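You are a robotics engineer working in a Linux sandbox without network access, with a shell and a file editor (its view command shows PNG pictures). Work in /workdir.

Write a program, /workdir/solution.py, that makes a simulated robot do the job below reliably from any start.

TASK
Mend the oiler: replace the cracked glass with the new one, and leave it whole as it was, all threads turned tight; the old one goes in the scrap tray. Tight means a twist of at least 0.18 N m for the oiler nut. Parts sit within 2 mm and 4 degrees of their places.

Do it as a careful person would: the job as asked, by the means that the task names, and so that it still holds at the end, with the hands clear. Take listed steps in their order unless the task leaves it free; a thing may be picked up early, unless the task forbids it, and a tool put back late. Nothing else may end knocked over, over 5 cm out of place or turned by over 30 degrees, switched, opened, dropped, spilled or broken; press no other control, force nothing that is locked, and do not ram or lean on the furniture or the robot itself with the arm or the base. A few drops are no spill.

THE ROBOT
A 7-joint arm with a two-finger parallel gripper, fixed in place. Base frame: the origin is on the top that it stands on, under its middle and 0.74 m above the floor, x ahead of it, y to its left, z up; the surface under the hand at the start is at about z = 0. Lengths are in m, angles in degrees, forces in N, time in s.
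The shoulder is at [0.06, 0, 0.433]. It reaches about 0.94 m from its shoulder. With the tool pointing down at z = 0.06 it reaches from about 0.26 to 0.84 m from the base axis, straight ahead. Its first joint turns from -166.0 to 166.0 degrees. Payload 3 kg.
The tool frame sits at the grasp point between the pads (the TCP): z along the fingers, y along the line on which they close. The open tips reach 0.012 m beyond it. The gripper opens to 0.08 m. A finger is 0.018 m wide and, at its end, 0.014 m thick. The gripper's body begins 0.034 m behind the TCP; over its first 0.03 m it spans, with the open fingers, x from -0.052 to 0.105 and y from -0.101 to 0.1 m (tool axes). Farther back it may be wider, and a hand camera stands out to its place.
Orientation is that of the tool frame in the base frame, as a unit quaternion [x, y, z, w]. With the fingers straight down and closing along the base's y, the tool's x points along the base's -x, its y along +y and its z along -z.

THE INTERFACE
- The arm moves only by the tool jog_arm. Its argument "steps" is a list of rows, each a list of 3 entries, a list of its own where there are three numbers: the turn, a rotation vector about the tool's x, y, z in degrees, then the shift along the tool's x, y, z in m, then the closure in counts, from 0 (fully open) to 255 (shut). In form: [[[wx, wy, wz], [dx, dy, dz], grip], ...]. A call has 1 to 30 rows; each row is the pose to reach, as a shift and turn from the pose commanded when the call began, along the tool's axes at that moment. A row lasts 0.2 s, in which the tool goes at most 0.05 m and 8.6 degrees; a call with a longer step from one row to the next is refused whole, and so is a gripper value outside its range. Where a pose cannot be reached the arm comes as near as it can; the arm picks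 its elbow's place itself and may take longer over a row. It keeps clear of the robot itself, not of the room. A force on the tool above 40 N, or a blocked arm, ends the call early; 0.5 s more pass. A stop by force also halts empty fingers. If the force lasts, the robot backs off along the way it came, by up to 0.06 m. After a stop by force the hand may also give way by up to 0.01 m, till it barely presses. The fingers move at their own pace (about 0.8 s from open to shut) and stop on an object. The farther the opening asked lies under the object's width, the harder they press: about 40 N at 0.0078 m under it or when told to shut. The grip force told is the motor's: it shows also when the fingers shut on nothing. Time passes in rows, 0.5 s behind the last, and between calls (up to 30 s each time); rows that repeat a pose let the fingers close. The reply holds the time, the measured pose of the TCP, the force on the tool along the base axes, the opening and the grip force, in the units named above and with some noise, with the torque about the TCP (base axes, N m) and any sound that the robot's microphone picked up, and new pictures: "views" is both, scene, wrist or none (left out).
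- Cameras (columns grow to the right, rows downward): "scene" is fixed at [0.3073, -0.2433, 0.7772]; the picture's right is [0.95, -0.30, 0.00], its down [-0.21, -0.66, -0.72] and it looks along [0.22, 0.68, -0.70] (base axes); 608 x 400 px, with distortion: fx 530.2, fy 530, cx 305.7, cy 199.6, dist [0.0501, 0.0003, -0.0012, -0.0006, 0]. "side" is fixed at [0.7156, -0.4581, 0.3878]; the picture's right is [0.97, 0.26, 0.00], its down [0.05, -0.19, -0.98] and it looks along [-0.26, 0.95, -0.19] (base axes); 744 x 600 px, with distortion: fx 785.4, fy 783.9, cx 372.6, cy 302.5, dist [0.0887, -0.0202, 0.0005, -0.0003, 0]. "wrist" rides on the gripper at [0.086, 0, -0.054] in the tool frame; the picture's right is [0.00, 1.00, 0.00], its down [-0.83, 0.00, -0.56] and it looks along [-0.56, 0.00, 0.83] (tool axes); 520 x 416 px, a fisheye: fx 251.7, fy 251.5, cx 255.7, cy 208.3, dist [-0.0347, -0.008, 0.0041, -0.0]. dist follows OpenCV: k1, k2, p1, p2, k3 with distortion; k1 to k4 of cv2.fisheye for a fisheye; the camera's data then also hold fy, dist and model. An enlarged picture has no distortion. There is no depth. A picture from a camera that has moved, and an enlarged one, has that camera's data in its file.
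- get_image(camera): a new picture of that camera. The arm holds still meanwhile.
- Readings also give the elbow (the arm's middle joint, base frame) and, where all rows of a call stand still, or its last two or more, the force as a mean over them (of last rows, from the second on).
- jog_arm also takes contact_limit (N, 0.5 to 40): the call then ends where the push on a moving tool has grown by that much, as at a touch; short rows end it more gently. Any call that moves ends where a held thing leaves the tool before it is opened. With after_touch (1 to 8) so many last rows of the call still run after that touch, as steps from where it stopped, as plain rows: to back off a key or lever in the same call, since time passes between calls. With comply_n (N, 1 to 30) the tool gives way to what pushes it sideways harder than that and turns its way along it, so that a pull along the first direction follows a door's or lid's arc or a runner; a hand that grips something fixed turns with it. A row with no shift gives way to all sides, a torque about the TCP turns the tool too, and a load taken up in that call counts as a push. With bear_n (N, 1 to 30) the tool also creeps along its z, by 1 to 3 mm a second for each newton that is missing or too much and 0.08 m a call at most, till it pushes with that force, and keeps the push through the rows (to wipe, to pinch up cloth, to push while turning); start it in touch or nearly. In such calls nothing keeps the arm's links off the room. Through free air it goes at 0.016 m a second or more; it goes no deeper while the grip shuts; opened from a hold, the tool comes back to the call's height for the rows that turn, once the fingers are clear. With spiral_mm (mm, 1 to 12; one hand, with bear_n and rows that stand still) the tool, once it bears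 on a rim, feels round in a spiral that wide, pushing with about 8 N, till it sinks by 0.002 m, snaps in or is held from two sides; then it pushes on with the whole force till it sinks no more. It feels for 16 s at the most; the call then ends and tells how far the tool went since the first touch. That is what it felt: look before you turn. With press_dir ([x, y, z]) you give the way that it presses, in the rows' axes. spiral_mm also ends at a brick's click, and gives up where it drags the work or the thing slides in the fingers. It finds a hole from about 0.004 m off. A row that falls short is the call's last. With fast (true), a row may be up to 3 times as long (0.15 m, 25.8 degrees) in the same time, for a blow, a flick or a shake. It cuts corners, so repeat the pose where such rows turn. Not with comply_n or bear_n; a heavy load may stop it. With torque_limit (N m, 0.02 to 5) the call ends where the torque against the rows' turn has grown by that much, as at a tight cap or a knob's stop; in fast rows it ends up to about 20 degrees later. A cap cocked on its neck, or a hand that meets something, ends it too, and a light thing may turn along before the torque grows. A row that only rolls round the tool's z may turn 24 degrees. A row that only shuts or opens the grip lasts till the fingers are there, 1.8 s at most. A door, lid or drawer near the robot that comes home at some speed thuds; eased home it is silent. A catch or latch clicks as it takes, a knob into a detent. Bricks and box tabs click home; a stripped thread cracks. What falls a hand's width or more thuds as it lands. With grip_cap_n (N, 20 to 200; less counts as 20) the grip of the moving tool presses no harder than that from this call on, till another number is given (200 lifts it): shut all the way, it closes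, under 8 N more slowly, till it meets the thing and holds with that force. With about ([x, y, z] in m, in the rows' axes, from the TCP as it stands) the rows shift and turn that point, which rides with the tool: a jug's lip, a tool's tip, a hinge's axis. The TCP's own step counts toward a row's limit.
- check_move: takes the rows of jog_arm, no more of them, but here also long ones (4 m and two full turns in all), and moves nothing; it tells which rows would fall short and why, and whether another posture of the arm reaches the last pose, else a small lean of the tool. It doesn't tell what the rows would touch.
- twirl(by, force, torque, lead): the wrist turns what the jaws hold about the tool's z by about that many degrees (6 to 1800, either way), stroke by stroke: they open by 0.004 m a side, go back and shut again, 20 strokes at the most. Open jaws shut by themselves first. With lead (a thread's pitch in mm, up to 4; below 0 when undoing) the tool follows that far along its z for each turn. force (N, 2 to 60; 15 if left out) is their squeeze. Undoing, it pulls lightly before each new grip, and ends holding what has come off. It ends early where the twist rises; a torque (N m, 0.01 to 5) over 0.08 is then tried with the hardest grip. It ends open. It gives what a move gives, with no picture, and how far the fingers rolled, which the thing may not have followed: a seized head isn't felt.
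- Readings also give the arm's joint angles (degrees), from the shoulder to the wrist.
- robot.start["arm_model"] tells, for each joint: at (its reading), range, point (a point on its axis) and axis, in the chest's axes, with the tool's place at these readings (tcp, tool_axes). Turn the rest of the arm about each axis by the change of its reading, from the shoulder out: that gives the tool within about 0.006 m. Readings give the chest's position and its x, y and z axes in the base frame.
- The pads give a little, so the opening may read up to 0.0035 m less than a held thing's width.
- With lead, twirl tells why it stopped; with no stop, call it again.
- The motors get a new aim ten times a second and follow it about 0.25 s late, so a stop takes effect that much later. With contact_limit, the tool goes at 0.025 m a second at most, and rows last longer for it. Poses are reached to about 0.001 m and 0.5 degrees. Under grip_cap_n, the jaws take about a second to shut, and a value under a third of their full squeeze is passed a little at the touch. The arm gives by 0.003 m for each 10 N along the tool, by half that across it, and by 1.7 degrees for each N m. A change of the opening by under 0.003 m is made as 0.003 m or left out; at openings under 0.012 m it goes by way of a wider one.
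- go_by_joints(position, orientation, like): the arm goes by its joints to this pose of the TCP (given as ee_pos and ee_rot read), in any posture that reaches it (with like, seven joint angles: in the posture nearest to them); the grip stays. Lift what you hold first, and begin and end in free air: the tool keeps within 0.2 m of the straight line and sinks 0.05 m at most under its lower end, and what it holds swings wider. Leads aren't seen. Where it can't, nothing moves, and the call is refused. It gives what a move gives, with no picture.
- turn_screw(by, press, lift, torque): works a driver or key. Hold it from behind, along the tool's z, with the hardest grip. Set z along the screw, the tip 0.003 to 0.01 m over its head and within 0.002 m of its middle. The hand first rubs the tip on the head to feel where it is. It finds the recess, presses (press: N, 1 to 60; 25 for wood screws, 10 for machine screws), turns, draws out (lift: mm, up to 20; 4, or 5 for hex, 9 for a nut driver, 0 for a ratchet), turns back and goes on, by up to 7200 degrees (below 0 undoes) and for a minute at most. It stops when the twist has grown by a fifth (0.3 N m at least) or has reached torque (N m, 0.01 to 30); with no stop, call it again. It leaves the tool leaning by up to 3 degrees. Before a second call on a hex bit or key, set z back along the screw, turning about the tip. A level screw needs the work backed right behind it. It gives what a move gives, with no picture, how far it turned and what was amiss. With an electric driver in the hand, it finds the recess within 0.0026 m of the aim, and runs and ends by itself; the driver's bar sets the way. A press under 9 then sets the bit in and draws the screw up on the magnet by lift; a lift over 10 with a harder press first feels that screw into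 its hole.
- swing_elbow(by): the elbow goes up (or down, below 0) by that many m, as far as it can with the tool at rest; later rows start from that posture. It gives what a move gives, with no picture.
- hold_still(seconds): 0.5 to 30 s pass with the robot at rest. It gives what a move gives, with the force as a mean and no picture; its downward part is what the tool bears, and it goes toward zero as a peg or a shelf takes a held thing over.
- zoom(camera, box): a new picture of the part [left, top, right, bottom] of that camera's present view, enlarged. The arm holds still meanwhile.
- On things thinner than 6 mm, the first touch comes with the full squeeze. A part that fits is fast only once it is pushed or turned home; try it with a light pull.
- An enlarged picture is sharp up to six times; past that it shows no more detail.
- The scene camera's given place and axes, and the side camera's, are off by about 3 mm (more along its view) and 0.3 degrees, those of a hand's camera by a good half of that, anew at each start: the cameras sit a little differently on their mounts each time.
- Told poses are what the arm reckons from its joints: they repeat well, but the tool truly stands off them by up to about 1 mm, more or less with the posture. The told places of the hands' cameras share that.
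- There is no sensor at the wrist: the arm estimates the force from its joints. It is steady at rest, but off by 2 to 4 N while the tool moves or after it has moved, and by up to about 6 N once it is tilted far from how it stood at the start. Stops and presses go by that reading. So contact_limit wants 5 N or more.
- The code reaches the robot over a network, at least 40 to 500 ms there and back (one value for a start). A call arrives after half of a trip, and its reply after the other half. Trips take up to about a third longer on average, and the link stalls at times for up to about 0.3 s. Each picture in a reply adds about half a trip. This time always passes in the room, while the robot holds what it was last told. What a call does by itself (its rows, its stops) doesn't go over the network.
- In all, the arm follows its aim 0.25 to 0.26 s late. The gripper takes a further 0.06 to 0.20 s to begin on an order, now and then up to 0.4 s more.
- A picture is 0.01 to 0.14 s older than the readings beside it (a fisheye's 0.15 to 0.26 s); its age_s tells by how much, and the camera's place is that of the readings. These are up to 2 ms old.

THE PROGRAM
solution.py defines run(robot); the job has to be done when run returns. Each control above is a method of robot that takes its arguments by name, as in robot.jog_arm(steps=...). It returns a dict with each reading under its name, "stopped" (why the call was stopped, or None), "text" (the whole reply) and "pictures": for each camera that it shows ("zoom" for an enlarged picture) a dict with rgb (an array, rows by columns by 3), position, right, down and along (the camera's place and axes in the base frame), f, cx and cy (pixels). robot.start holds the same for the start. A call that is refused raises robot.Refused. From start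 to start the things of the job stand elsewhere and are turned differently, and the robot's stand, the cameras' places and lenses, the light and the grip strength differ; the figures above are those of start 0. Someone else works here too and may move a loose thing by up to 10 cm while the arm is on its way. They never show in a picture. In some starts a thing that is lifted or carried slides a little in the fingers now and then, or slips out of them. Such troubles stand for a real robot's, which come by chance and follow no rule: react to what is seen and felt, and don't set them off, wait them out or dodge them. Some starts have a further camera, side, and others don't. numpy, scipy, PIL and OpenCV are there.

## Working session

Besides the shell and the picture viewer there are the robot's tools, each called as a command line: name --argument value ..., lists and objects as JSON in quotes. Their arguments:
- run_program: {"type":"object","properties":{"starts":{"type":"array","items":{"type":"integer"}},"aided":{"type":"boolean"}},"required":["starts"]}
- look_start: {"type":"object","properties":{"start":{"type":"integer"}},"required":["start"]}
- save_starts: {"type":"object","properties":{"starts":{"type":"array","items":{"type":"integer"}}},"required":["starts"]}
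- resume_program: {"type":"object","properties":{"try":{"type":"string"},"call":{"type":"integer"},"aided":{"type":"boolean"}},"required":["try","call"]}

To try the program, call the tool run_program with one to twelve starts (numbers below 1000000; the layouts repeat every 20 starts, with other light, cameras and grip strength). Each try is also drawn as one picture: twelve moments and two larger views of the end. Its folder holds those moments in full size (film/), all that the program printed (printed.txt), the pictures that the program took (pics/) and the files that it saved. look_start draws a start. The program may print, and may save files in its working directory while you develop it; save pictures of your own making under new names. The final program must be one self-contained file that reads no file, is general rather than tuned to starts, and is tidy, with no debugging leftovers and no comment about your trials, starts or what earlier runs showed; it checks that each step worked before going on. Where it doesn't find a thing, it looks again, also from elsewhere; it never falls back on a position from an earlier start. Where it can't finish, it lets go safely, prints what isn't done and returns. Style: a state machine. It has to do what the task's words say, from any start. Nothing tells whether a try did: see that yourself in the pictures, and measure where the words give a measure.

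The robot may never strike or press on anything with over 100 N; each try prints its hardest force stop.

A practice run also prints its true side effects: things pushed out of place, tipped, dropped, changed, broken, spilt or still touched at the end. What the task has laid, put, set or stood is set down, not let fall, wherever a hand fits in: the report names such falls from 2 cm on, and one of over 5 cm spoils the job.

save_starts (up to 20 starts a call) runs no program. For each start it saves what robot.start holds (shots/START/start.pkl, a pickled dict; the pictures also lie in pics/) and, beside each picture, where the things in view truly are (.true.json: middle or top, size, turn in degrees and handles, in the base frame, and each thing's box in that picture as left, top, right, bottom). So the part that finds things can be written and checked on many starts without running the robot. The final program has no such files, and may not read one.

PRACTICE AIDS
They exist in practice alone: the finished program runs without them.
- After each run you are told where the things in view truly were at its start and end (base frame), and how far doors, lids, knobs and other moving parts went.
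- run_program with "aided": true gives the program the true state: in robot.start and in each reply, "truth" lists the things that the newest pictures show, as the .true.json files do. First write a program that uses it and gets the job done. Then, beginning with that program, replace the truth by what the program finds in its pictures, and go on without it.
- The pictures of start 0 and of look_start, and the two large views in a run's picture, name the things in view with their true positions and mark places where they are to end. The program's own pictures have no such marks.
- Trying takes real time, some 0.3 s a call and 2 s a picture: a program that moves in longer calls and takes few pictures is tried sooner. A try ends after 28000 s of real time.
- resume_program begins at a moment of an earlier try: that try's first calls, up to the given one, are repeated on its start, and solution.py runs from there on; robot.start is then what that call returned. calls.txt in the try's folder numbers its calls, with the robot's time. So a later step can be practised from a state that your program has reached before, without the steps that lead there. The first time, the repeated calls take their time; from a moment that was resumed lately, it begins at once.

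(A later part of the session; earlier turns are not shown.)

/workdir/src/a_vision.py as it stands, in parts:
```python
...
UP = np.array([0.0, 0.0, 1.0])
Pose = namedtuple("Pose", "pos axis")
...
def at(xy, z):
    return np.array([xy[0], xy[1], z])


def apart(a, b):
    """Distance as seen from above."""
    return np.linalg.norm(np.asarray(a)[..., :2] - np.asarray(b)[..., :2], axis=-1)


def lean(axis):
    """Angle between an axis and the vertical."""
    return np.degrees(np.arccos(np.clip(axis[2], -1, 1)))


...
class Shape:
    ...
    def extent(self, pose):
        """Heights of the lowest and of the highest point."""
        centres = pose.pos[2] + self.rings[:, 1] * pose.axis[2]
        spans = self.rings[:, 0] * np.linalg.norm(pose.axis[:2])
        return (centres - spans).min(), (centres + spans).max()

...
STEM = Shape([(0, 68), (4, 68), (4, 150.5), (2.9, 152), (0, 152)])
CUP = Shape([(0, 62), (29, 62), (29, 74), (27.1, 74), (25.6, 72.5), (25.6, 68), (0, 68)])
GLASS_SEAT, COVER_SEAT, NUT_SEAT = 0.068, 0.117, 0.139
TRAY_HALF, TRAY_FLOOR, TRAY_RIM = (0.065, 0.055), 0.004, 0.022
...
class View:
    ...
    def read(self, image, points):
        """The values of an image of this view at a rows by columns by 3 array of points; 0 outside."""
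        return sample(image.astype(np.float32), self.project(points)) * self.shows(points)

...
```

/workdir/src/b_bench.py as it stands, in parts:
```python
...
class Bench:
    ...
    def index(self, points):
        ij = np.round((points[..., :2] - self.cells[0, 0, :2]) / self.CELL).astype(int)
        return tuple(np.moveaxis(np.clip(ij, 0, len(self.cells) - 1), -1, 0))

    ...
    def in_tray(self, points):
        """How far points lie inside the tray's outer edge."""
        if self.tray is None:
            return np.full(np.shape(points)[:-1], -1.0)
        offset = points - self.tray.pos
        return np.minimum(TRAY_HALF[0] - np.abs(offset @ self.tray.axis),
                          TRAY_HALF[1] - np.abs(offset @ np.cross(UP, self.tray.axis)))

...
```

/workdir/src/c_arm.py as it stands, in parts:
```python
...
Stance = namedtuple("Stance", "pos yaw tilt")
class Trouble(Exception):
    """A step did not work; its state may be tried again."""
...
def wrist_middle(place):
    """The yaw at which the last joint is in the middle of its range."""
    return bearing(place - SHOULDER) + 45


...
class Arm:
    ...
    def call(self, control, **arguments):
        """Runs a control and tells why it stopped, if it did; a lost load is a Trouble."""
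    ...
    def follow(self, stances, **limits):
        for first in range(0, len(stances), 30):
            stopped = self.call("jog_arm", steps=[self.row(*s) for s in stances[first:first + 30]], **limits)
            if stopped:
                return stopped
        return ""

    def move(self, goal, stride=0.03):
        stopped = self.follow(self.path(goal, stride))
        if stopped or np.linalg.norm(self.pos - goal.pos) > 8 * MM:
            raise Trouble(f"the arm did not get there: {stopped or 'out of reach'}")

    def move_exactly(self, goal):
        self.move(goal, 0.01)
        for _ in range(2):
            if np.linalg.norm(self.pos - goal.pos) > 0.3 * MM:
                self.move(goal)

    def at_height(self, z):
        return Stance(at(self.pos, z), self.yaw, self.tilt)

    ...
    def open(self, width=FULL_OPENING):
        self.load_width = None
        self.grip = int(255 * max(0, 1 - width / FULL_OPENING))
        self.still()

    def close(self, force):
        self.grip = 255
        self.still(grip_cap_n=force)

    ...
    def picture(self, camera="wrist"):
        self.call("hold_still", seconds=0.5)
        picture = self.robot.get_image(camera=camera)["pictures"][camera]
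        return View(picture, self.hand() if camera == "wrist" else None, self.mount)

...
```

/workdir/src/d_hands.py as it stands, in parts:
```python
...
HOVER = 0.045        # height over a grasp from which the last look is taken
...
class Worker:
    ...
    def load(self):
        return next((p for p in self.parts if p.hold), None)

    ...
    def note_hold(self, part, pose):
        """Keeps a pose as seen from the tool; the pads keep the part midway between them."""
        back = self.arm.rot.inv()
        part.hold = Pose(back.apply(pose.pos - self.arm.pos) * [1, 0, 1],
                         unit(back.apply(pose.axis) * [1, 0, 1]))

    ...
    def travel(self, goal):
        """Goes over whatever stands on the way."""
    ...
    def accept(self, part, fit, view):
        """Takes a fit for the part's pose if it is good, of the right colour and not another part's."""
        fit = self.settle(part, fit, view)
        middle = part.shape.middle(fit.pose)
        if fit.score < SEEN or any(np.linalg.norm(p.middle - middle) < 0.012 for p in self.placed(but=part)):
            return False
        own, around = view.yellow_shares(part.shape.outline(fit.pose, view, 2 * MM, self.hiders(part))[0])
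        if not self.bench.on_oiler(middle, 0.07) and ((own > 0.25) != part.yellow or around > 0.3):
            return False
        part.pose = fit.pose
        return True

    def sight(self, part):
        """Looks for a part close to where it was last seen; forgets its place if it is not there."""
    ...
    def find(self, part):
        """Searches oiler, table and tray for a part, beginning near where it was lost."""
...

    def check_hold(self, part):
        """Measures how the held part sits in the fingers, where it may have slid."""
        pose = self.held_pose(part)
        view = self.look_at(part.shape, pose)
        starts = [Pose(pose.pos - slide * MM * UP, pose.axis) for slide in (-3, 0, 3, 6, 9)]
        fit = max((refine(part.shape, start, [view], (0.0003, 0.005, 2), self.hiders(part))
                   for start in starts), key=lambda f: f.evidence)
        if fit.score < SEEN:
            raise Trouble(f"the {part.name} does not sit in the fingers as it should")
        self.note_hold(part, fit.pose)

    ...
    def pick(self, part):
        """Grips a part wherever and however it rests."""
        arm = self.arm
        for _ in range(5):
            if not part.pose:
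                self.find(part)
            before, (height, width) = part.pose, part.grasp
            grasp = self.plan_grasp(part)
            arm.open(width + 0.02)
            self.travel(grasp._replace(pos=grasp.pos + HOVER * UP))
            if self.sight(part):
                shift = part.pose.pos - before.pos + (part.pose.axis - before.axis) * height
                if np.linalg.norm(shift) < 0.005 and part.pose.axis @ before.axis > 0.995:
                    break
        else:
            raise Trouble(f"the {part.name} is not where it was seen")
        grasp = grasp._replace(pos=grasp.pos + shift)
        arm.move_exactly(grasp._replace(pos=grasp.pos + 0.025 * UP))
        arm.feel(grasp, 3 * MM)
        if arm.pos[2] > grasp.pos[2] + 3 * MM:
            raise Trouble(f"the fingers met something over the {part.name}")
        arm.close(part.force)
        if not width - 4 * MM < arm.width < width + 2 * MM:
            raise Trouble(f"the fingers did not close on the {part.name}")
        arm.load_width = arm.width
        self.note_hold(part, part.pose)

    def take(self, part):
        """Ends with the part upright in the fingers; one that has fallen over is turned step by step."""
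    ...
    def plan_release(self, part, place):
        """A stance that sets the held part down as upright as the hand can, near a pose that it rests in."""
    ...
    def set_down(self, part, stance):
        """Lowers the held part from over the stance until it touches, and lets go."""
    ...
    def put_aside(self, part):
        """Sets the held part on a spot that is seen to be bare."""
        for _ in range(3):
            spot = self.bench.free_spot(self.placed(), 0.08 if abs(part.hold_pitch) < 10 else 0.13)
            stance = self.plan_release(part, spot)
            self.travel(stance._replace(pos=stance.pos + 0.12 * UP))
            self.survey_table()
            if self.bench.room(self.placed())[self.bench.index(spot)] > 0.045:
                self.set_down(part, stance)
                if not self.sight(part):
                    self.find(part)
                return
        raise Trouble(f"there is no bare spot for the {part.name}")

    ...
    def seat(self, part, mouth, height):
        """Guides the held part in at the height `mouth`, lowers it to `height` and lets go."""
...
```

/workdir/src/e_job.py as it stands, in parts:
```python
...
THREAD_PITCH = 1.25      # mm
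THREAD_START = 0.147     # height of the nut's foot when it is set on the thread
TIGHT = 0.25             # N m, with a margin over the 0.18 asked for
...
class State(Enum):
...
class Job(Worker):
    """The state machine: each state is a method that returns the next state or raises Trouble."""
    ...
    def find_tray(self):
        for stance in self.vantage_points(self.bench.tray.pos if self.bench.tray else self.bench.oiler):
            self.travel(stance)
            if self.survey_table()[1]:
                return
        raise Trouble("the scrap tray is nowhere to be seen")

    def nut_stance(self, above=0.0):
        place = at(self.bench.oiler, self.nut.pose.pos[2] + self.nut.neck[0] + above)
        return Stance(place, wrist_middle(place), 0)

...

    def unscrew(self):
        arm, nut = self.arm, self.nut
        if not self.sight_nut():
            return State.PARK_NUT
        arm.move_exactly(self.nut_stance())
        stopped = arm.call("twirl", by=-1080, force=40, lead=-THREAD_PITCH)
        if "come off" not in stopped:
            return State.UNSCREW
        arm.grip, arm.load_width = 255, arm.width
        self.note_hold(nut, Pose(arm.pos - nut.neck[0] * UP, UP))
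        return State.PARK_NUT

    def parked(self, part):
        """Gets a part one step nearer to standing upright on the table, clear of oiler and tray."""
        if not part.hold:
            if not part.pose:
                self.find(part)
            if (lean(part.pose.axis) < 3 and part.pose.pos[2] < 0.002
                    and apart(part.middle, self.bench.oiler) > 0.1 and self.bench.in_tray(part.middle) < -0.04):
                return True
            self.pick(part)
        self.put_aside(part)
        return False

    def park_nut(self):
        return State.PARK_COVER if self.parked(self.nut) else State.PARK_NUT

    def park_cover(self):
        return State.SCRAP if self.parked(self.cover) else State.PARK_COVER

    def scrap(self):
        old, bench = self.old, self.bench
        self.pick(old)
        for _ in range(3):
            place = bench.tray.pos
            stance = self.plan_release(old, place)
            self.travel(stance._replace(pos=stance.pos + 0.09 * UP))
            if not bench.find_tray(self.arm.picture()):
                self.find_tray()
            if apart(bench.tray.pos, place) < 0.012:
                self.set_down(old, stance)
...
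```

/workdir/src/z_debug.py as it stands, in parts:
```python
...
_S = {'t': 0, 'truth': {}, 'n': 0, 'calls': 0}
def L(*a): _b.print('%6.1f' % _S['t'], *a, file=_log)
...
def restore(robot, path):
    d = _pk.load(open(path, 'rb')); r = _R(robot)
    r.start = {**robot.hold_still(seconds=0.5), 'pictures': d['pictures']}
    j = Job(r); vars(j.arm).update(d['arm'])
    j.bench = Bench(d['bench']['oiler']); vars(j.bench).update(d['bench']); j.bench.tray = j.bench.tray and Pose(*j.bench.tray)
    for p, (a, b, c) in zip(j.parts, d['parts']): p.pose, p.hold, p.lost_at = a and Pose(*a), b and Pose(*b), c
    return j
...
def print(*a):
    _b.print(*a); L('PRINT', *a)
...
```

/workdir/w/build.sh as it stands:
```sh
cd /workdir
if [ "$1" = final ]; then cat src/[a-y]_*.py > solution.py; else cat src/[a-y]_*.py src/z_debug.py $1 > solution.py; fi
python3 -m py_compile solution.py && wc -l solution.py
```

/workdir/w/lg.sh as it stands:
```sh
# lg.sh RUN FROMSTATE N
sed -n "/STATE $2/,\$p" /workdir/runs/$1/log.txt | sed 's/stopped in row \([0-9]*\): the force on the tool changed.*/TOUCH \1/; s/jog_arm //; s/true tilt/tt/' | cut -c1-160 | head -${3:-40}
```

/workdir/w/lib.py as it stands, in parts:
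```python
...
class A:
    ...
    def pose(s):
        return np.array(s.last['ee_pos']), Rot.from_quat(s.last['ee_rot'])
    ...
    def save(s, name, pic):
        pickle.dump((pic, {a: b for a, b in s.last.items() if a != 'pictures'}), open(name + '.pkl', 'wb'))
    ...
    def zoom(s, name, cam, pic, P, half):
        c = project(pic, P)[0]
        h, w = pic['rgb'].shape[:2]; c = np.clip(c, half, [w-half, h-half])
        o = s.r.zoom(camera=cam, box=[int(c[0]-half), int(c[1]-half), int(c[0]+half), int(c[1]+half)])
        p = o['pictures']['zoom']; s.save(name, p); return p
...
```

```bash
cd /workdir && python3 - <<'E'
def sub(f,a,b):
    s=open(f).read(); assert s.count(a)==1,(f,a,s.count(a)); open(f,'w').write(s.replace(a,b))
sub('src/d_hands.py','(own > 0.25) != part.yellow','(own > 0.18) != part.yellow')
s=open('src/e_job.py').read()
i=s.index('    def nut_stance(')
s=s[:i]+'''    def unscrew(self):
        arm, nut = self.arm, self.nut
        if not self.sight_nut():
            return State.PARK_NUT
        arm.move_exactly(self.nut_stance())
        stopped = arm.call("twirl", by=-1080, force=40, lead=-THREAD_PITCH)
        if "come off" not in stopped:
            return State.UNSCREW
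        arm.grip, arm.load_width = 255, arm.width
        self.note_hold(nut, Pose(arm.pos - nut.neck[0] * UP, UP))
        return State.PARK_NUT

    def park_nut(self):
        self.locate(self.nut)
        if self.on_thread():
            return State.UNSCREW
        return State.PARK_COVER if self.parked(self.nut) else State.PARK_NUT

    def park_cover(self):
        self.locate(self.cover)
        return State.SCRAP if self.parked(self.cover) else State.PARK_COVER

    def scrap(self):
        old, bench = self.old, self.bench
        self.locate(old)
        if self.scrapped():
            return State.FIT_GLASS
        self.pick(old)
        for _ in range(3):
            place = bench.tray.pos
            stance = self.plan_release(old, place)
            self.travel(stance._replace(pos=stance.pos + 0.09 * UP))
            if not bench.find_tray(self.arm.picture()):
                self.find_tray()
            if apart(bench.tray.pos, place) < 0.012:
                self.set_down(old, stance)
                self.sight(old)
                return State.SCRAP
        raise Trouble("the tray is not where it was seen")

    def fit_glass(self):
        return State.FIT_COVER if self.fitted(self.new, CUP.height, GLASS_SEAT) else State.FIT_GLASS

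    def fit_cover(self):
        return State.FIT_NUT if self.fitted(self.cover, STEM.height, COVER_SEAT) else State.FIT_COVER

    def fit_nut(self):
        self.locate(self.nut)
        if self.on_thread() or self.fitted(self.nut, STEM.height, THREAD_START):
            return State.SCREW_DOWN
        return State.FIT_NUT

    def screw_down(self):
        arm = self.arm
        if not self.sight_nut():
            return State.FIT_NUT
        arm.move_exactly(self.nut_stance())
        stopped = arm.call("twirl", by=1080, force=20, lead=THREAD_PITCH, torque=TIGHT)
        return State.TIGHTEN if stopped else State.SCREW_DOWN

    def tighten(self):
        """Leans on the nut with the full grip and measures the twist, as its fall when the fingers open."""
        arm = self.arm
        if not self.sight_nut():
            return State.FIT_NUT
        arm.move_exactly(self.nut_stance())
        arm.close(200)
        slack = arm.twist
        for _ in range(12):
            arm.move(Stance(arm.pos, arm.yaw - 3, 0))
            L('   tw', arm.yaw, arm.twist)
            if arm.twist - slack > TIGHT + 0.1:
                break
        held = arm.twist
        arm.open(arm.width + 0.016)
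        print("twist", slack, held, arm.twist, _)
        if held - arm.twist < TIGHT - 0.05:
            return State.SCREW_DOWN
        return State.INSPECT

    def inspect(self):
        if not self.sight_nut() or not self.sits(self.nut, NUT_SEAT):
            return State.UNSCREW
        self.travel(Stance(at(self.bench.tray.pos, 0.15), self.arm.yaw, 0))
        if not self.bench.find_tray(self.arm.picture()):
            self.find_tray()
        self.sight(self.old)
        self.locate(self.old)
        return State.DONE if self.scrapped() else State.SCRAP

    # -- what the states share

    def sits(self, part, height):
        return (apart(part.middle, self.bench.oiler) < 0.002 and abs(part.pose.pos[2] - height) < 0.002
                and lean(part.pose.axis) < 3)

    def on_thread(self):
        nut = self.nut
        return nut.pose and not nut.hold and self.sits(nut, np.clip(nut.pose.pos[2], NUT_SEAT, THREAD_START))

    def scrapped(self):
        old = self.old
        return self.bench.in_tray(old.middle) > 0.02 and old.shape.extent(old.pose)[0] < TRAY_FLOOR + 0.004

    def nut_stance(self, above=0.0):
        place = at(self.bench.oiler, self.nut.pose.pos[2] + self.nut.neck[0] + above)
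        return Stance(place, wrist_middle(place), 0)

    def sight_nut(self):
        """Looks at the nut from just over the stem; tells whether it is on its thread."""
        arm = self.arm
        if not self.on_thread():
            return False
        arm.open(self.nut.neck[1] + 0.016)
        if apart(arm.pos, self.bench.oiler) > 0.005:
            self.travel(self.nut_stance(HOVER))
        arm.move(arm.at_height(self.nut_stance(0.03).pos[2]), 0.015)
        arm.move(self.nut_stance(0.03))
        return self.sight(self.nut) and self.on_thread()

    def parked(self, part):
        """Tells whether a part stands on the table, clear of oiler and tray; if not, sets it there."""
        if not part.hold:
            if (lean(part.pose.axis) < 3 and part.pose.pos[2] < 0.002
                    and apart(part.middle, self.bench.oiler) > 0.1 and self.bench.in_tray(part.middle) < -0.04):
                return True
            self.pick(part)
        self.put_aside(part)
        return False

    def fitted(self, part, mouth, height):
        """Tells whether a part is seen to sit in its place; if not, puts it there."""
        self.locate(part)
        if self.sits(part, height):
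            return True
        self.take(part)
        self.seat(part, mouth, height)
        self.sight(part)
        return False


def run(robot):
    Job(robot).run()
'''
open('src/e_job.py','w').write(s)
sub('src/d_hands.py','''    def check_hold(self, part):''','''    def locate(self, part):
        if not part.pose:
            self.find(part)

    def check_hold(self, part):''')
sub('src/d_hands.py','''            if not part.pose:
                self.find(part)
            before,''','''            self.locate(part)
            before,''')
sub('src/d_hands.py','''                if not self.sight(part):
                    self.find(part)
                return''','''                self.sight(part)
                return''')
E
sh w/build.sh
```

```text
1370 solution.py
```

run_program --starts '[7,13]' --aided true

```text
start 7: the program ran to its end; ended at 764 s after 291 calls; force stops 0; side effects: none; picture: runs/022_start7/film.png
truly, at the start (base frame, m): glass middle [0.538, 0.36, 0.028], turned -76.0 degrees; oiler cover middle [0.479, 0.228, 0.128], turned -135.0 degrees; oiler nut middle [0.479, 0.228, 0.147], turned -135.0 degrees; cracked glass middle [0.479, 0.228, 0.096], turned -135.0 degrees; scrap tray top [0.671, 0.305, 0.004], turned -162.0 degrees
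truly, at the end (base frame, m): glass middle [0.48, 0.228, 0.096], turned -76.0 degrees; oiler cover middle [0.48, 0.228, 0.128], turned -166.0 degrees; oiler nut middle [0.479, 0.228, 0.147], turned -47.0 degrees; cracked glass middle [0.67, 0.301, 0.032], turned -135.0 degrees; scrap tray top [0.671, 0.305, 0.004], turned -162.0 degrees; scrap tray middle [0.671, 0.305, 0.011], turned -162.0 degrees
twist 0.15 0.19 0.03 11
twist 0.04 0.46 0.04 6
The oiler is mended and the cracked glass is in the scrap tray.

start 13: the program ran to its end; ended at 610 s after 257 calls; force stops 0; side effects: none; picture: runs/022_start13/film.png
truly, at the start (base frame, m): glass middle [0.686, 0.124, 0.028], turned -3.0 degrees; oiler cover middle [0.55, 0.072, 0.128], turned 180.0 degrees; oiler nut middle [0.55, 0.072, 0.147], turned 180.0 degrees; cracked glass middle [0.55, 0.072, 0.096], turned 180.0 degrees; scrap tray top [0.727, 0.006, 0.004], turned -178.0 degrees
truly, at the end (base frame, m): glass middle [0.55, 0.072, 0.096], turned -2.0 degrees; oiler cover middle [0.549, 0.072, 0.128], turned 150.0 degrees; oiler nut middle [0.55, 0.072, 0.147], turned 42.0 degrees; cracked glass middle [0.724, 0.005, 0.032], turned 180.0 degrees; scrap tray top [0.727, 0.006, 0.004], turned -178.0 degrees; scrap tray middle [0.727, 0.006, 0.011], turned -178.0 degrees
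twist 0.02 0.56 0.03 9
The oiler is mended and the cracked glass is in the scrap tray.
```

```bash
cd /workdir && sh w/lg.sh 022_start7 FIT_NUT 90 | cut -c1-190;  sh w/lg.sh 022_start13 TIGHTEN 40 | cut -c1-190
```

```text
 397.4 STATE FIT_NUT #170 cpu 22
 397.4   stance [380.4 326.9 14.5] yaw 98 (7) tilt 0
 405.5   v032 settle nut score 0.79 ev 122 [380.1 326.6 0.1] lean 0.0 y 0.88/0.00 ERR [-0.9 -1.4 0.1] tt 0
 411.3    #181 {'contact_limit': 6} [380.6 326.8 13.9] w 47.5 F [0.3, 0.3, 1.0] g 0.1 tz 0.04  
 413.1    #182 {'grip_cap_n': 30} [380.6 326.8 13.8] w 27.1 F [-0.2, 0.5, 1.2] g 27.3 tz 0.0  
 413.1  picked nut [0.1 0.0 13.7]
 420.7   v033 hold nut [0.0 -0.0 13.9] pitch 0.3 at [479.1 227.1 163.9] score 0.83 ERR [0.1 -1.0 -0.1] tt 0
 425.7    #191 {'contact_limit': 6} [479.0 227.3 160.8] w 26.9 F [0.1, -0.7, 2.6] g 26.6 tz 0.11  TOUCH 7
 426.8   v034 hold nut [-0.1 -0.0 14.2] pitch 1.0 at [479.0 227.3 146.6] score 0.81 ERR [0.0 -0.8 -0.4] tt 0
 430.9   v035 settle nut score 0.78 ev 117 [479.1 227.0 146.8] lean 0.0 y 0.62/0.18 ERR [0.1 -1.1 -0.2] tt 0
 430.9 STATE FIT_NUT #197 cpu 23
 430.9 STATE SCREW_DOWN #197 cpu 23
 436.0   v036 settle nut score 0.78 ev 119 [479.0 226.8 146.7] lean 0.0 y 0.96/0.36 ERR [0.0 -1.2 -0.3] tt 0
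 505.2    #206 twirl {'by': 1080, 'force': 20, 'lead': 1.25, 'torque': 0.25} [479.3 226.9 159.6] w 42.7 F [-0.6, 0.1, 2.0] g 0.1 tz -0.01  
 505.2 STATE SCREW_DOWN #206 cpu 24
 514.1   v037 settle nut score 0.77 ev 116 [479.2 226.6 143.1] lean 0.0 y 0.97/0.37 ERR [0.2 -1.4 0.1] tt 0
 583.4    #215 twirl {'by': 1080, 'force': 20, 'lead': 1.25, 'torque': 0.25} [479.1 226.8 154.3] w 42.0 F [1.6, -0.1, 0.5] g 0.0 tz -0.07  
 583.4 STATE SCREW_DOWN #215 cpu 24
 592.3   v038 settle nut score 0.78 ev 118 [479.0 226.7 139.3] lean 0.0 y 0.97/0.41 ERR [0.0 -1.4 0.3] tt 0
 608.6    #222 twirl {'by': 1080, 'force': 20, 'lead': 1.25, 'torque': 0.25} [479.2 226.8 153.4] w 42.0 F [0.2, -1.0, 0.3] g 0.1 tz 0.08  the twist at the wrist
 608.6 STATE TIGHTEN #222 cpu 25
 613.1   v039 settle nut score 0.79 ev 121 [479.1 226.8 139.2] lean 0.0 y 0.96/0.42 ERR [0.1 -1.2 0.2] tt 0
 618.0    #231 {'grip_cap_n': 200} [479.2 226.8 154.0] w 27.4 F [0.3, -0.3, 0.7] g 34.7 tz 0.15  
 618.8    tw 70.46267647237838 0.17
 619.6    tw 67.15757463163742 0.07
 620.4    tw 64.9335470437855 0.2
 621.2    tw 62.00620482916918 0.28
 622.0    tw 59.07751536466224 0.45
 622.8    tw 56.050584620758656 0.48
 623.6    tw 52.72018582707467 0.34
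 624.4    tw 50.05442686925686 0.37
 625.3    tw 46.66804085785681 0.36
 626.1    tw 43.794261521627064 0.32
 626.9    tw 40.60246269337149 0.17
 627.7    tw 37.558605982475804 0.19
 628.9 PRINT twist 0.15 0.19 0.03 11
 628.9 STATE SCREW_DOWN #244 cpu 25
 633.6   v040 settle nut score 0.79 ev 120 [479.2 226.7 139.4] lean 0.0 y 0.96/0.42 ERR [0.2 -1.3 0.4] tt 0
 709.3    #251 twirl {'by': 1080, 'force': 20, 'lead': 1.25, 'torque': 0.25} [479.2 226.8 154.7] w 42.7 F [0.4, -1.5, 1.5] g 0.1 tz 0.07  
 709.3 STATE SCREW_DOWN #251 cpu 26
 715.2   v041 settle nut score 0.76 ev 114 [479.1 226.7 139.3] lean 0.0 y 0.96/0.42 ERR [0.1 -1.3 0.3] tt 0
 732.0    #260 twirl {'by': 1080, 'force': 20, 'lead': 1.25, 'torque': 0.25} [479.0 226.9 154.0] w 43.0 F [-0.1, -0.7, 1.0] g 0.0 tz 0.0  the twist at the wrist
 732.0 STATE TIGHTEN #260 cpu 26
 736.3   v042 settle nut score 0.77 ev 117 [479.2 226.7 139.3] lean 0.0 y 0.96/0.41 ERR [0.2 -1.3 0.3] tt 0
 741.1    #269 {'grip_cap_n': 200} [479.0 226.7 153.5] w 27.4 F [0.0, -0.2, 0.4] g 35.0 tz 0.04  
 741.9    tw 70.78225276489644 0.32
 742.7    tw 67.82506840959383 0.26
 743.5    tw 64.6786968210371 0.07
 744.3    tw 61.43614329226652 0.07
 745.1    tw 58.82161083506957 0.17
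 745.9    tw 56.050617533741615 0.33
 746.7    tw 53.07894558532164 0.46
 748.1 PRINT twist 0.04 0.46 0.04 6
 748.1 STATE INSPECT #277 cpu 27
 752.6   v043 settle nut score 0.79 ev 120 [479.0 226.8 139.2] lean 0.0 y 0.95/0.42 ERR [0.0 -1.2 0.2] tt 0
 758.2   v044 tray True [671.8 298.3 4.0]
 759.5   v045 settle cracked glass score 0.63 ev 349 [670.1 300.3 3.9] lean 0.1 y 0.58/0.13 ERR [0.1 -0.7 -0.6] tt 0
 764.1 PRINT The oiler is mended and the cracked glass is in the scrap tray.
 576.0 STATE TIGHTEN #223 cpu 25
 580.5   v039 settle nut score 0.87 ev 140 [549.5 72.0 138.9] lean 0.0 y 0.84/0.27 ERR [-0.5 -0.0 -0.1] tt 0
 585.1    #232 {'grip_cap_n': 200} [549.9 72.3 153.7] w 27.1 F [3.4, -1.3, 1.2] g 34.6 tz 0.02  
 586.0    tw 51.07918774590867 0.34
 586.8    tw 47.90175313124517 0.3
 587.6    tw 45.13405871469765 0.25
 588.3    tw 41.83606839771047 0.16
 589.1    tw 38.53754619538901 0.07
 589.9    tw 35.528660176015286 0.06
 590.6    tw 32.63038648593417 -0.05
 591.4    tw 29.796345184158042 0.0
 592.2    tw 27.0718386420375 0.37
 592.9    tw 24.125468644132653 0.56
 594.1 PRINT twist 0.02 0.56 0.03 9
 594.1 STATE INSPECT #243 cpu 25
 598.4   v040 settle nut score 0.85 ev 134 [549.5 72.1 139.1] lean 0.0 y 0.77/0.26 ERR [-0.5 0.1 0.1] tt 0
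 603.8   v041 tray True [726.4 -2.0 4.0]
 605.0   v042 settle cracked glass score 0.62 ev 336 [723.6 4.8 3.8] lean 0.1 y 0.61/0.13 ERR [-0.4 -0.2 -0.7] tt 0
 609.6 PRINT The oiler is mended and the cracked glass is in the scrap tray.
```

```bash
cd /workdir && sed -n '220,224p' runs/022_start7/calls.txt | cut -c1-120; ls runs/022_start7/state*; cat > w/x1.py <<'E'

def run(robot):
    j = restore(robot, '/workdir/runs/022_start7/state222.pkl'); arm = j.arm
    j.sight_nut(); arm.move_exactly(j.nut_stance())
    for k in range(8):
        arm.close(200); t0 = arm.twist; y0 = arm.yaw
        st = arm.follow([Stance(arm.pos, arm.yaw - a, 0) for a in np.arange(1, 31) * 1.5], torque_limit=0.25)
        t1 = arm.twist; y1 = arm.yaw
        arm.call('hold_still', seconds=1); t2 = arm.twist
        arm.open(arm.width + 0.016); t3 = arm.twist
        arm.call('hold_still', seconds=1); t4 = arm.twist
        print(k, 'turned %.1f' % (y0 - y1), t0, t1, t2, t3, t4, 'drop %.2f' % (t2 - t4), st[:80])
E
sh w/build.sh w/x1.py
```

```text
220 592.4 s zoom
221 594.3 s jog_arm
222 608.6 s twirl
223 609.6 s jog_arm
224 610.9 s jog_arm
runs/022_start7/state000.pkl
runs/022_start7/state007.pkl
runs/022_start7/state031.pkl
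runs/022_start7/state040.pkl
runs/022_start7/state049.pkl
runs/022_start7/state058.pkl
runs/022_start7/state070.pkl
runs/022_start7/state092.pkl
runs/022_start7/state116.pkl
runs/022_start7/state143.pkl
runs/022_start7/state170.pkl
runs/022_start7/state197.pkl
runs/022_start7/state206.pkl
runs/022_start7/state215.pkl
runs/022_start7/state222.pkl
runs/022_start7/state244.pkl
runs/022_start7/state251.pkl
runs/022_start7/state260.pkl
runs/022_start7/state277.pkl
1382 solution.py
```

resume_program --try "022_start7" --call 222 --aided true

```text
start 7: the program ran to its end; ended at 675 s after 49 calls; force stops 0; side effects: none; picture: runs/023_start7/film.png
truly, at the start (base frame, m): glass middle [0.538, 0.36, 0.028], turned -76.0 degrees; oiler cover middle [0.479, 0.228, 0.128], turned -135.0 degrees; oiler nut middle [0.479, 0.228, 0.147], turned -135.0 degrees; cracked glass middle [0.479, 0.228, 0.096], turned -135.0 degrees; scrap tray top [0.671, 0.305, 0.004], turned -162.0 degrees
truly, at the end (base frame, m): glass middle [0.48, 0.228, 0.096], turned -76.0 degrees; oiler cover middle [0.48, 0.228, 0.128], turned -166.0 degrees; oiler nut middle [0.479, 0.228, 0.147], turned -45.0 degrees; cracked glass middle [0.67, 0.301, 0.032], turned -135.0 degrees; scrap tray top [0.671, 0.305, 0.004], turned -162.0 degrees; scrap tray middle [0.671, 0.305, 0.011], turned -162.0 degrees
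0 turned 9.8 0.01 -0.2 -0.04 -0.05 -0.06 drop 0.02 stopped in row 8: the torque grew by the amount asked; the commanded pose is now
1 turned 0.6 0.05 -0.08 0.09 0.05 0.05 drop 0.04 stopped in row 2: the torque grew by the amount asked; the commanded pose is now
2 turned 0.7 -0.01 0.0 0.11 0.12 0.11 drop 0.00 stopped in row 3: the torque grew by the amount asked; the commanded pose is now
3 turned 1.0 0.2 -0.01 0.11 0.06 0.04 drop 0.07 stopped in row 3: the torque grew by the amount asked; the commanded pose is now
4 turned 0.6 0.16 -0.12 0.11 0.07 0.08 drop 0.03 stopped in row 2: the torque grew by the amount asked; the commanded pose is now
5 turned 0.6 0.0 -0.13 -0.06 0.04 0.02 drop -0.08 stopped in row 3: the torque grew by the amount asked; the commanded pose is now
6 turned 1.2 -0.05 -0.05 0.07 0.0 -0.01 drop 0.08 stopped in row 3: the torque grew by the amount asked; the commanded pose is now
7 turned 0.8 -0.03 -0.1 0.03 0.09 0.11 drop -0.08 stopped in row 3: the torque grew by the amount asked; the commanded pose is now
```

```bash
cd /workdir && cat > w/x1.py <<'E'

def run(robot):
    j = restore(robot, '/workdir/runs/022_start7/state222.pkl'); arm = j.arm
    for k in range(10):
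        j.sight_nut(); arm.move_exactly(j.nut_stance())
        arm.close(200); t0 = arm.twist; y0 = arm.yaw; T = []; p = arm.pos
        for a in range(1, 41):
            arm.move(Stance(p, y0 - a, 0)); T.append(round(100 * (arm.twist - t0)))
            if arm.twist - t0 > 0.27: break
        t1 = arm.twist
        arm.call('hold_still', seconds=0.5); t2 = arm.twist
        arm.open(arm.width + 0.016); t3 = arm.twist
        arm.call('hold_still', seconds=0.5); t4 = arm.twist
        print(k, t0, t1, t2, t3, t4, 'drop %.2f' % (t2 - t4), T)
E
sh w/build.sh w/x1.py
```

```text
1384 solution.py
```

resume_program --try "022_start7" --call 222 --aided true

```text
start 7: the program ran to its end; ended at 804 s after 207 calls; force stops 0; side effects: none; picture: runs/024_start7/film.png
truly, at the start (base frame, m): glass middle [0.538, 0.36, 0.028], turned -76.0 degrees; oiler cover middle [0.479, 0.228, 0.128], turned -135.0 degrees; oiler nut middle [0.479, 0.228, 0.147], turned -135.0 degrees; cracked glass middle [0.479, 0.228, 0.096], turned -135.0 degrees; scrap tray top [0.671, 0.305, 0.004], turned -162.0 degrees
truly, at the end (base frame, m): glass middle [0.48, 0.228, 0.096], turned -76.0 degrees; oiler cover middle [0.48, 0.228, 0.128], turned -166.0 degrees; oiler nut middle [0.479, 0.228, 0.147], turned -45.0 degrees; cracked glass middle [0.67, 0.301, 0.032], turned -135.0 degrees; scrap tray top [0.671, 0.305, 0.004], turned -162.0 degrees; scrap tray middle [0.671, 0.305, 0.011], turned -162.0 degrees
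0 -0.04 0.3 0.38 0.2 0.17 drop 0.21 [23, 5, 11, 1, 4, -5, 4, 23, 34]
1 0.15 0.51 0.26 0.04 0.05 drop 0.21 [0, 7, -4, -1, -13, -15, 1, 4, 11, 15, 5, 21, 22, 36]
2 0.05 0.35 0.13 0.06 0.05 drop 0.08 [18, 16, 9, 2, 1, -8, -4, -4, -9, -10, -5, 10, 30]
3 0.08 0.36 0.16 0.23 0.23 drop -0.07 [24, 24, 22, 13, 28]
4 0.1 0.47 0.26 0.05 0.07 drop 0.19 [10, 7, 1, 6, 11, 0, -10, -8, -11, -5, 1, 12, 22, 26, 37]
5 0.11 0.48 0.25 0.06 0.07 drop 0.18 [-3, -1, 7, 10, 3, 4, 0, -4, -7, -6, -6, 10, 17, 27, 37]
6 -0.03 0.37 0.31 0.06 0.08 drop 0.23 [21, 18, 25, 11, 27, 25, 1, 16, 2, 2, -7, 20, 18, 40]
7 -0.06 0.24 0.11 0.07 0.06 drop 0.05 [30]
8 -0.04 0.25 0.2 0.06 0.05 drop 0.15 [29]
9 -0.02 0.27 0.22 0.08 0.1 drop 0.12 [29]
```

```bash
cd /workdir && cat > w/x1.py <<'E'

def run(robot):
    j = restore(robot, '/workdir/runs/022_start7/state222.pkl'); arm = j.arm
    def tw():
        arm.call('hold_still', seconds=0.5); return arm.twist
    for k in range(8):
        j.sight_nut(); arm.move_exactly(j.nut_stance())
        t0 = tw(); arm.close(200); y0 = arm.yaw; T = []; p = arm.pos
        for a in range(1, 21):
            arm.move(Stance(p, y0 - 2 * a, 0)); t2 = tw(); T.append(round(100 * (t2 - t0)))
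            if t2 - t0 > 0.28: break
        arm.open(arm.width + 0.016); t4 = tw()
        print(k, t0, t2, t4, 'drop %.2f' % (t2 - t4), T)
E
sh w/build.sh w/x1.py
```

```text
1383 solution.py
```

resume_program --try "022_start7" --call 222 --aided true

```text
start 7: the program ran to its end; ended at 985 s after 374 calls; force stops 0; side effects: none; picture: runs/025_start7/film.png
truly, at the start (base frame, m): glass middle [0.538, 0.36, 0.028], turned -76.0 degrees; oiler cover middle [0.479, 0.228, 0.128], turned -135.0 degrees; oiler nut middle [0.479, 0.228, 0.147], turned -135.0 degrees; cracked glass middle [0.479, 0.228, 0.096], turned -135.0 degrees; scrap tray top [0.671, 0.305, 0.004], turned -162.0 degrees
truly, at the end (base frame, m): glass middle [0.48, 0.228, 0.096], turned -76.0 degrees; oiler cover middle [0.48, 0.228, 0.128], turned -166.0 degrees; oiler nut middle [0.479, 0.228, 0.147], turned -51.0 degrees; cracked glass middle [0.67, 0.301, 0.032], turned -135.0 degrees; scrap tray top [0.671, 0.305, 0.004], turned -162.0 degrees; scrap tray middle [0.671, 0.305, 0.011], turned -162.0 degrees
0 0.06 -0.15 -0.08 drop -0.07 [-8, -2, -14, 5, 1, 28, 22, 8, 12, 18, 15, 21, 0, 3, 1, -11, 8, 0, 2, -21]
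1 0.06 0.01 0.05 drop -0.04 [11, -14, -14, -2, -6, 14, 2, 2, 12, 6, 16, -5, -3, -5, 9, -3, -2, -11, -22, -5]
2 0.11 0.0 0.0 drop 0.00 [8, -2, -2, -5, -21, -15, -4, 24, 8, 15, 26, 14, -5, -11, -4, -8, 0, -13, -18, -11]
3 0.02 0.32 0.03 drop 0.29 [30]
4 0.02 0.12 0.07 drop 0.05 [5, 11, -10, -13, -1, -16, 0, -2, 22, 17, 15, 24, 23, 11, 26, 3, 9, 4, 6, 10]
5 0.18 0.04 0.05 drop -0.01 [20, 12, 0, -12, -4, -13, -37, -12, 11, 17, 5, 20, -2, 2, -15, 12, -7, 0, -2, -14]
6 0.18 0.16 0.05 drop 0.11 [0, -24, -7, -17, -12, -4, -17, -5, -16, -2, -3, 17, 12, 10, 10, -4, -12, -18, 7, -2]
7 0.08 -0.08 -0.03 drop -0.05 [4, 25, 5, -3, 3, -16, -4, -9, 1, 26, 18, 27, 14, 26, 18, 20, -1, 3, 1, -16]
```

```bash
cd /workdir && cat > w/x1.py <<'E'

def run(robot):
    j = restore(robot, '/workdir/runs/022_start7/state222.pkl'); arm = j.arm
    def ang():
        arm.robot.zoom(camera='wrist', box=[200, 200, 300, 300]); t = _S['truth']['oiler nut']; return t.get('turn', t)
    j.sight_nut(); arm.move_exactly(j.nut_stance()); print('first', ang())
    for tq in (0.1, 0.18, 0.25, 0.35, 0.5):
        for k in range(4):
            arm.move_exactly(j.nut_stance())
            r = arm.robot.twirl(by=-60 - 7 * k, force=40); arm.read(r); a0 = ang()
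            arm.move_exactly(j.nut_stance())
            r = arm.robot.twirl(by=300, force=20, lead=1.25, torque=tq); arm.read(r)
            print(tq, 'from', a0, 'to', ang(), (r['stopped'] or '')[:200] if k == 0 else (r['stopped'] or '')[-30:])
    print(r['text'])
E
sh w/build.sh w/x1.py
```

```text
1384 solution.py
```

resume_program --try "022_start7" --call 222 --aided true

```text
start 7: the program ran to its end; ended at 1463 s after 186 calls; force stops 0; side effects: none; picture: runs/026_start7/film.png
truly, at the start (base frame, m): glass middle [0.538, 0.36, 0.028], turned -76.0 degrees; oiler cover middle [0.479, 0.228, 0.128], turned -135.0 degrees; oiler nut middle [0.479, 0.228, 0.147], turned -135.0 degrees; cracked glass middle [0.479, 0.228, 0.096], turned -135.0 degrees; scrap tray top [0.671, 0.305, 0.004], turned -162.0 degrees
truly, at the end (base frame, m): glass middle [0.48, 0.228, 0.096], turned -76.0 degrees; oiler cover middle [0.48, 0.228, 0.128], turned -166.0 degrees; oiler nut middle [0.479, 0.228, 0.147], turned -43.0 degrees; cracked glass middle [0.67, 0.301, 0.032], turned -135.0 degrees; scrap tray top [0.671, 0.305, 0.004], turned -162.0 degrees; scrap tray middle [0.671, 0.305, 0.011], turned -162.0 degrees
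9, 0.155]} 
0.35 from {'name': 'oiler nut', 'centre': [0.479, 0.228, 0.147], 'size': [0.028, 0.028, 0.016], 'yaw': -43.0, 'tilt': 0, 'foot_top_z': [0.139, 0.155]} to {'name': 'oiler nut', 'centre': [0.479, 0.228, 0.147], 'size': [0.028, 0.028, 0.016], 'yaw': -44.0, 'tilt': 0, 'foot_top_z': [0.139, 0.155]} 
0.35 from {'name': 'oiler nut', 'centre': [0.479, 0.228, 0.147], 'size': [0.028, 0.028, 0.016], 'yaw': -43.0, 'tilt': 0, 'foot_top_z': [0.139, 0.155]} to {'name': 'oiler nut', 'centre': [0.479, 0.228, 0.147], 'size': [0.028, 0.028, 0.016], 'yaw': -44.0, 'tilt': 0, 'foot_top_z': [0.139, 0.155]} 
0.35 from {'name': 'oiler nut', 'centre': [0.479, 0.228, 0.147], 'size': [0.028, 0.028, 0.016], 'yaw': 20.0, 'tilt': 0, 'foot_top_z': [0.139, 0.155]} to {'name': 'oiler nut', 'centre': [0.479, 0.228, 0.147], 'size': [0.028, 0.028, 0.016], 'yaw': -46.0, 'tilt': 0, 'foot_top_z': [0.139, 0.155]} 
0.5 from {'name': 'oiler nut', 'centre': [0.479, 0.228, 0.147], 'size': [0.028, 0.028, 0.016], 'yaw': -3.0, 'tilt': 0, 'foot_top_z': [0.139, 0.155]} to {'name': 'oiler nut', 'centre': [0.479, 0.228, 0.147], 'size': [0.028, 0.028, 0.016], 'yaw': -46.0, 'tilt': 0, 'foot_top_z': [0.139, 0.155]} 
0.5 from {'name': 'oiler nut', 'centre': [0.479, 0.228, 0.147], 'size': [0.028, 0.028, 0.016], 'yaw': -40.0, 'tilt': 0, 'foot_top_z': [0.139, 0.155]} to {'name': 'oiler nut', 'centre': [0.479, 0.228, 0.147], 'size': [0.028, 0.028, 0.016], 'yaw': -42.0, 'tilt': 0, 'foot_top_z': [0.139, 0.155]} 
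0.5 from {'name': 'oiler nut', 'centre': [0.479, 0.228, 0.147], 'size': [0.028, 0.028, 0.016], 'yaw': 38.0, 'tilt': 0, 'foot_top_z': [0.139, 0.155]} to {'name': 'oiler nut', 'centre': [0.479, 0.228, 0.147], 'size': [0.028, 0.028, 0.016], 'yaw': -41.0, 'tilt': 0, 'foot_top_z': [0.139, 0.155]} 
0.5 from {'name': 'oiler nut', 'centre': [0.479, 0.228, 0.147], 'size': [0.028, 0.028, 0.016], 'yaw': 41.0, 'tilt': 0, 'foot_top_z': [0.139, 0.155]} to {'name': 'oiler nut', 'centre': [0.479, 0.228, 0.147], 'size': [0.028, 0.028, 0.016], 'yaw': -43.0, 'tilt': 0, 'foot_top_z': [0.139, 0.155]} 
t: 1463.1
ee_pos: [0.4786, 0.2271, 0.1545]
ee_rot: [0.391, 0.92, 0.0, 0.003]
force: [-0.4, 0.1, 1.0]
mean force: [-0.34, 0.17, 1.1]
ft_torque: [0.25, -0.01, 0.01]
width: 0.0425
finger_force: 0.1
joint angles: [45.1, 21.4, -14.1, 140.7, 15.1, 19.0, 63.8]
elbow: [0.2078, 0.1211, 0.6981]
chest position: [0.0002, 0.0001, 0.4332]
chest axes: [[1.0, 0.0, 0.0], [0.0, 1.0, 0.0], [0.0, 0.0, 1.0]]
fingers rolled: 300.0
strokes: 3
```

```bash
cd /workdir && sed "s/{'name'[^}]*'yaw': \([-0-9.]*\)[^}]*}/\1/g" runs/026_start7/printed.txt | cut -c1-170 | head -22
```

```text
first -41.0
0.1 from 19.0 to -42.0 the twist at the wrist rose to the torque asked for
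0.1 from 29.0 to -37.0 t rose to the torque asked for
0.1 from 38.0 to -35.0 t rose to the torque asked for
0.1 from 47.0 to -36.0 t rose to the torque asked for
0.18 from 25.0 to -42.0 the twist at the wrist rose to the torque asked for
0.18 from 30.0 to -42.0 t rose to the torque asked for
0.18 from 33.0 to -40.0 t rose to the torque asked for
0.18 from 45.0 to -42.0 t rose to the torque asked for
0.25 from -42.0 to -42.0 the twist at the wrist rose to the torque asked for
0.25 from -33.0 to -41.0 t rose to the torque asked for
0.25 from 34.0 to -41.0 t rose to the torque asked for
0.25 from 44.0 to -42.0 
0.35 from 18.0 to -43.0 
0.35 from -43.0 to -44.0 
0.35 from -43.0 to -44.0 
0.35 from 20.0 to -46.0 
0.5 from -3.0 to -46.0 
0.5 from -40.0 to -42.0 
0.5 from 38.0 to -41.0 
0.5 from 41.0 to -43.0 
t: 1463.1
```

```bash
cd /workdir && cat > w/x1.py <<'E'

def run(robot):
    j = restore(robot, '/workdir/runs/022_start7/state222.pkl'); arm = j.arm
    def ang():
        arm.robot.zoom(camera='wrist', box=[200, 200, 300, 300]); return _S['truth']['oiler nut']['yaw']
    j.sight_nut(); arm.move_exactly(j.nut_stance()); D = []
    for k in range(3):
        for _ in range(6):
            arm.move_exactly(j.nut_stance())
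            arm.read(arm.robot.twirl(by=-60, force=60))
            if ang() > -20: break
        arm.move_exactly(j.nut_stance()); arm.close(200); a = ang(); p = arm.pos; y0 = arm.yaw - (a + 5)
        arm.move(Stance(p, y0, 0))
        for i in range(70):
            arm.move(Stance(p, y0 - i, 0)); t1 = arm.twist
            arm.call('hold_still', seconds=0.5)
            D.append((k, i, t1, arm.twist, ang() if i % 2 == 0 else np.nan, arm.width))
        arm.open(0.044)
    np.save('D.npy', D)
E
sh w/build.sh w/x1.py
```

```text
1389 solution.py
```

resume_program --try "022_start7" --call 222 --aided true

```text
start 7: the program crashed; ended at 730 s after 129 calls; force stops 1, the hardest at 42 N; side effects: ol nut is still touched; picture: runs/027_start7/film.png
truly, at the start (base frame, m): glass middle [0.538, 0.36, 0.028], turned -76.0 degrees; oiler cover middle [0.479, 0.228, 0.128], turned -135.0 degrees; oiler nut middle [0.479, 0.228, 0.147], turned -135.0 degrees; cracked glass middle [0.479, 0.228, 0.096], turned -135.0 degrees; scrap tray top [0.671, 0.305, 0.004], turned -162.0 degrees
truly, at the end (base frame, m): glass middle [0.48, 0.228, 0.096], turned -76.0 degrees; oiler cover middle [0.48, 0.228, 0.128], turned -166.0 degrees; oiler nut middle [0.479, 0.228, 0.147], turned -42.0 degrees; cracked glass middle [0.67, 0.301, 0.032], turned -135.0 degrees; scrap tray top [0.671, 0.305, 0.004], turned -162.0 degrees; scrap tray middle [0.671, 0.305, 0.011], turned -162.0 degrees
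Traceback (most recent call last):
  File "solution.py", line 1385, in run
    arm.move(Stance(p, y0 - i, 0)); t1 = arm.twist
    ~~~~~~~~^^^^^^^^^^^^^^^^^^^^^^
  File "solution.py", line 634, in move
    raise Trouble(f"the arm did not get there: {stopped or 'out of reach'}")
<run_path>.Trouble: the arm did not get there: stopped in row 1: the force on the tool passed its limit at 42 N (the readings are from after the stop); the commanded pose is now the measured one
```

```bash
cd /workdir && tail -12 runs/027_start7/log.txt | cut -c1-220; tail -3 runs/027_start7/calls.txt; python3 - <<'E'
import pickle,glob
print([pickle.load(open(f,'rb'))[3]['oiler nut']['yaw'] for f in sorted(glob.glob('/workdir/runs/027_start7/v*.pkl'))])
E
```

```text
 614.2   v001 settle nut score 0.79 ev 120 [479.1 226.9 139.5] lean 0.0 y 0.95/0.44 ERR [0.1 -1.1 0.5] true tilt 0
 634.2    #10 twirl {'by': -60, 'force': 60} [479.0 227.1 154.3] w 43.0 F [0.6, -1.0, 1.7] g 0.1 tz -0.01  
 639.7    #15 jog_arm {'grip_cap_n': 200} [479.2 227.3 153.8] w 26.9 F [2.8, -0.5, 1.1] g 34.2 tz -0.03  
 729.6    #128 jog_arm {} [479.6 226.8 153.7] w 26.9 F [0.9, -0.5, 2.2] g 34.8 tz 0.07  stopped in row 1: the force on the tool passed its limit at 42 N (the readings are from af
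349 727.5 s jog_arm
350 728.6 s hold_still
351 729.6 s jog_arm
[-41.0]
```

```bash
cd /workdir && sed -i 's/arm.move(Stance(p, y0 - i, 0)); t1/arm.follow([Stance(p, y0 - i, 0)]); t1/; s/        arm.open(0.044)/        arm.open(0.044); np.save("D.npy", D)/' w/x1.py && sh w/build.sh w/x1.py
```

```text
1389 solution.py
```

resume_program --try "022_start7" --call 222 --aided true

```text
start 7: the program crashed; ended at 786 s after 195 calls; force stops 0; side effects: none; picture: runs/028_start7/film.png
truly, at the start (base frame, m): glass middle [0.538, 0.36, 0.028], turned -76.0 degrees; oiler cover middle [0.479, 0.228, 0.128], turned -135.0 degrees; oiler nut middle [0.479, 0.228, 0.147], turned -135.0 degrees; cracked glass middle [0.479, 0.228, 0.096], turned -135.0 degrees; scrap tray top [0.671, 0.305, 0.004], turned -162.0 degrees
truly, at the end (base frame, m): glass middle [0.48, 0.228, 0.096], turned -76.0 degrees; oiler cover middle [0.48, 0.228, 0.128], turned -166.0 degrees; oiler nut middle [0.479, 0.228, 0.147], turned -46.0 degrees; cracked glass middle [0.67, 0.301, 0.032], turned -135.0 degrees; scrap tray top [0.671, 0.305, 0.004], turned -162.0 degrees; scrap tray middle [0.671, 0.305, 0.011], turned -162.0 degrees
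Traceback (most recent call last):
  File "solution.py", line 1379, in run
    arm.move_exactly(j.nut_stance())
    ~~~~~~~~~~~~~~~~^^^^^^^^^^^^^^^^
  File "solution.py", line 637, in move_exactly
    self.move(goal, 0.01)
    ~~~~~~~~~^^^^^^^^^^^^
  File "solution.py", line 634, in move
    raise Trouble(f"the arm did not get there: {stopped or 'out of reach'}")
<run_path>.Trouble: the arm did not get there: out of reach
```

```bash
cd /workdir && tail -5 runs/028_start7/log.txt | cut -c1-220; tail -3 runs/028_start7/calls.txt; python3 - <<'E'
import numpy as np
D=np.load('/workdir/runs/028_start7/D.npy')
for r in D.reshape(-1,2,6): print(int(r[0,1]), r[0,4], r[:,2], r[:,3], r[0,5]*1e3)
E
```

```text
 614.2   v001 settle nut score 0.79 ev 120 [479.1 226.9 139.5] lean 0.0 y 0.95/0.44 ERR [0.1 -1.1 0.5] true tilt 0
 635.5    #12 twirl {'by': -60, 'force': 60} [478.6 227.5 153.9] w 43.0 F [0.5, 0.1, 0.2] g 0.1 tz 0.05  
 639.3    #15 jog_arm {'grip_cap_n': 200} [479.0 227.1 154.0] w 26.9 F [2.2, -1.3, 0.6] g 35.5 tz -0.01  
415 779.8 s hold_still
416 781.7 s jog_arm
417 785.5 s jog_arm
0 -4.0 [0.05 0.  ] [ 0.06 -0.02] 26.599999999999998
2 -6.0 [0.05 0.13] [0.02 0.11] 26.599999999999998
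4 -7.0 [ 0.05 -0.04] [ 0.04 -0.06] 26.599999999999998
6 -9.0 [0.12 0.07] [0.08 0.07] 26.599999999999998
8 -11.0 [ 0.01 -0.05] [ 0.04 -0.1 ] 26.599999999999998
10 -13.0 [0.01 0.06] [0.01 0.03] 26.599999999999998
12 -15.0 [0.07 0.05] [0.04 0.06] 26.599999999999998
14 -17.0 [ 0.04 -0.04] [ 0.05 -0.06] 26.599999999999998
16 -19.0 [-0.02  0.01] [-0.03 -0.01] 26.599999999999998
18 -21.0 [-0.05  0.03] [-0.08 -0.01] 26.599999999999998
20 -23.0 [ 0.01 -0.01] [0.   0.01] 26.599999999999998
22 -25.0 [-0.02 -0.02] [-0.05 -0.02] 26.599999999999998
24 -26.0 [0.08 0.  ] [ 0.07 -0.01] 26.599999999999998
26 -29.0 [0.12 0.  ] [ 0.1  -0.01] 26.599999999999998
28 -31.0 [ 0.06 -0.04] [ 0.07 -0.02] 26.599999999999998
30 -32.0 [-0.03 -0.01] [-0.06 -0.01] 26.599999999999998
32 -35.0 [0.02 0.12] [ 0.11 -0.04] 26.9
34 -36.0 [0.15 0.17] [0.03 0.17] 26.599999999999998
36 -38.0 [0.11 0.12] [0.2  0.21] 26.599999999999998
38 -39.0 [0.27 0.23] [0.14 0.08] 26.9
40 -41.0 [0.33 0.27] [0.23 0.12] 26.599999999999998
42 -43.0 [0.33 0.3 ] [0.28 0.15] 26.9
44 -44.0 [0.38 0.27] [0.32 0.13] 26.9
46 -45.0 [0.34 0.41] [0.24 0.36] 26.9
48 -45.0 [0.46 0.36] [0.39 0.32] 27.099999999999998
50 -46.0 [0.27 0.35] [0.19 0.29] 27.099999999999998
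52 -46.0 [0.19 0.13] [0.12 0.19] 27.400000000000002
54 -46.0 [0.2  0.29] [0.   0.16] 27.400000000000002
56 -46.0 [0.31 0.25] [0.24 0.14] 27.400000000000002
58 -46.0 [0.14 0.18] [0.05 0.09] 27.400000000000002
60 -46.0 [0.28 0.16] [0.1  0.26] 27.400000000000002
62 -46.0 [0.07 0.15] [-0.07 -0.01] 27.400000000000002
64 -46.0 [0.17 0.09] [0.05 0.08] 27.400000000000002
66 -46.0 [0.03 0.1 ] [-0.09 -0.06] 27.099999999999998
68 -46.0 [ 0.04 -0.02] [-0.01 -0.1 ] 27.099999999999998
```

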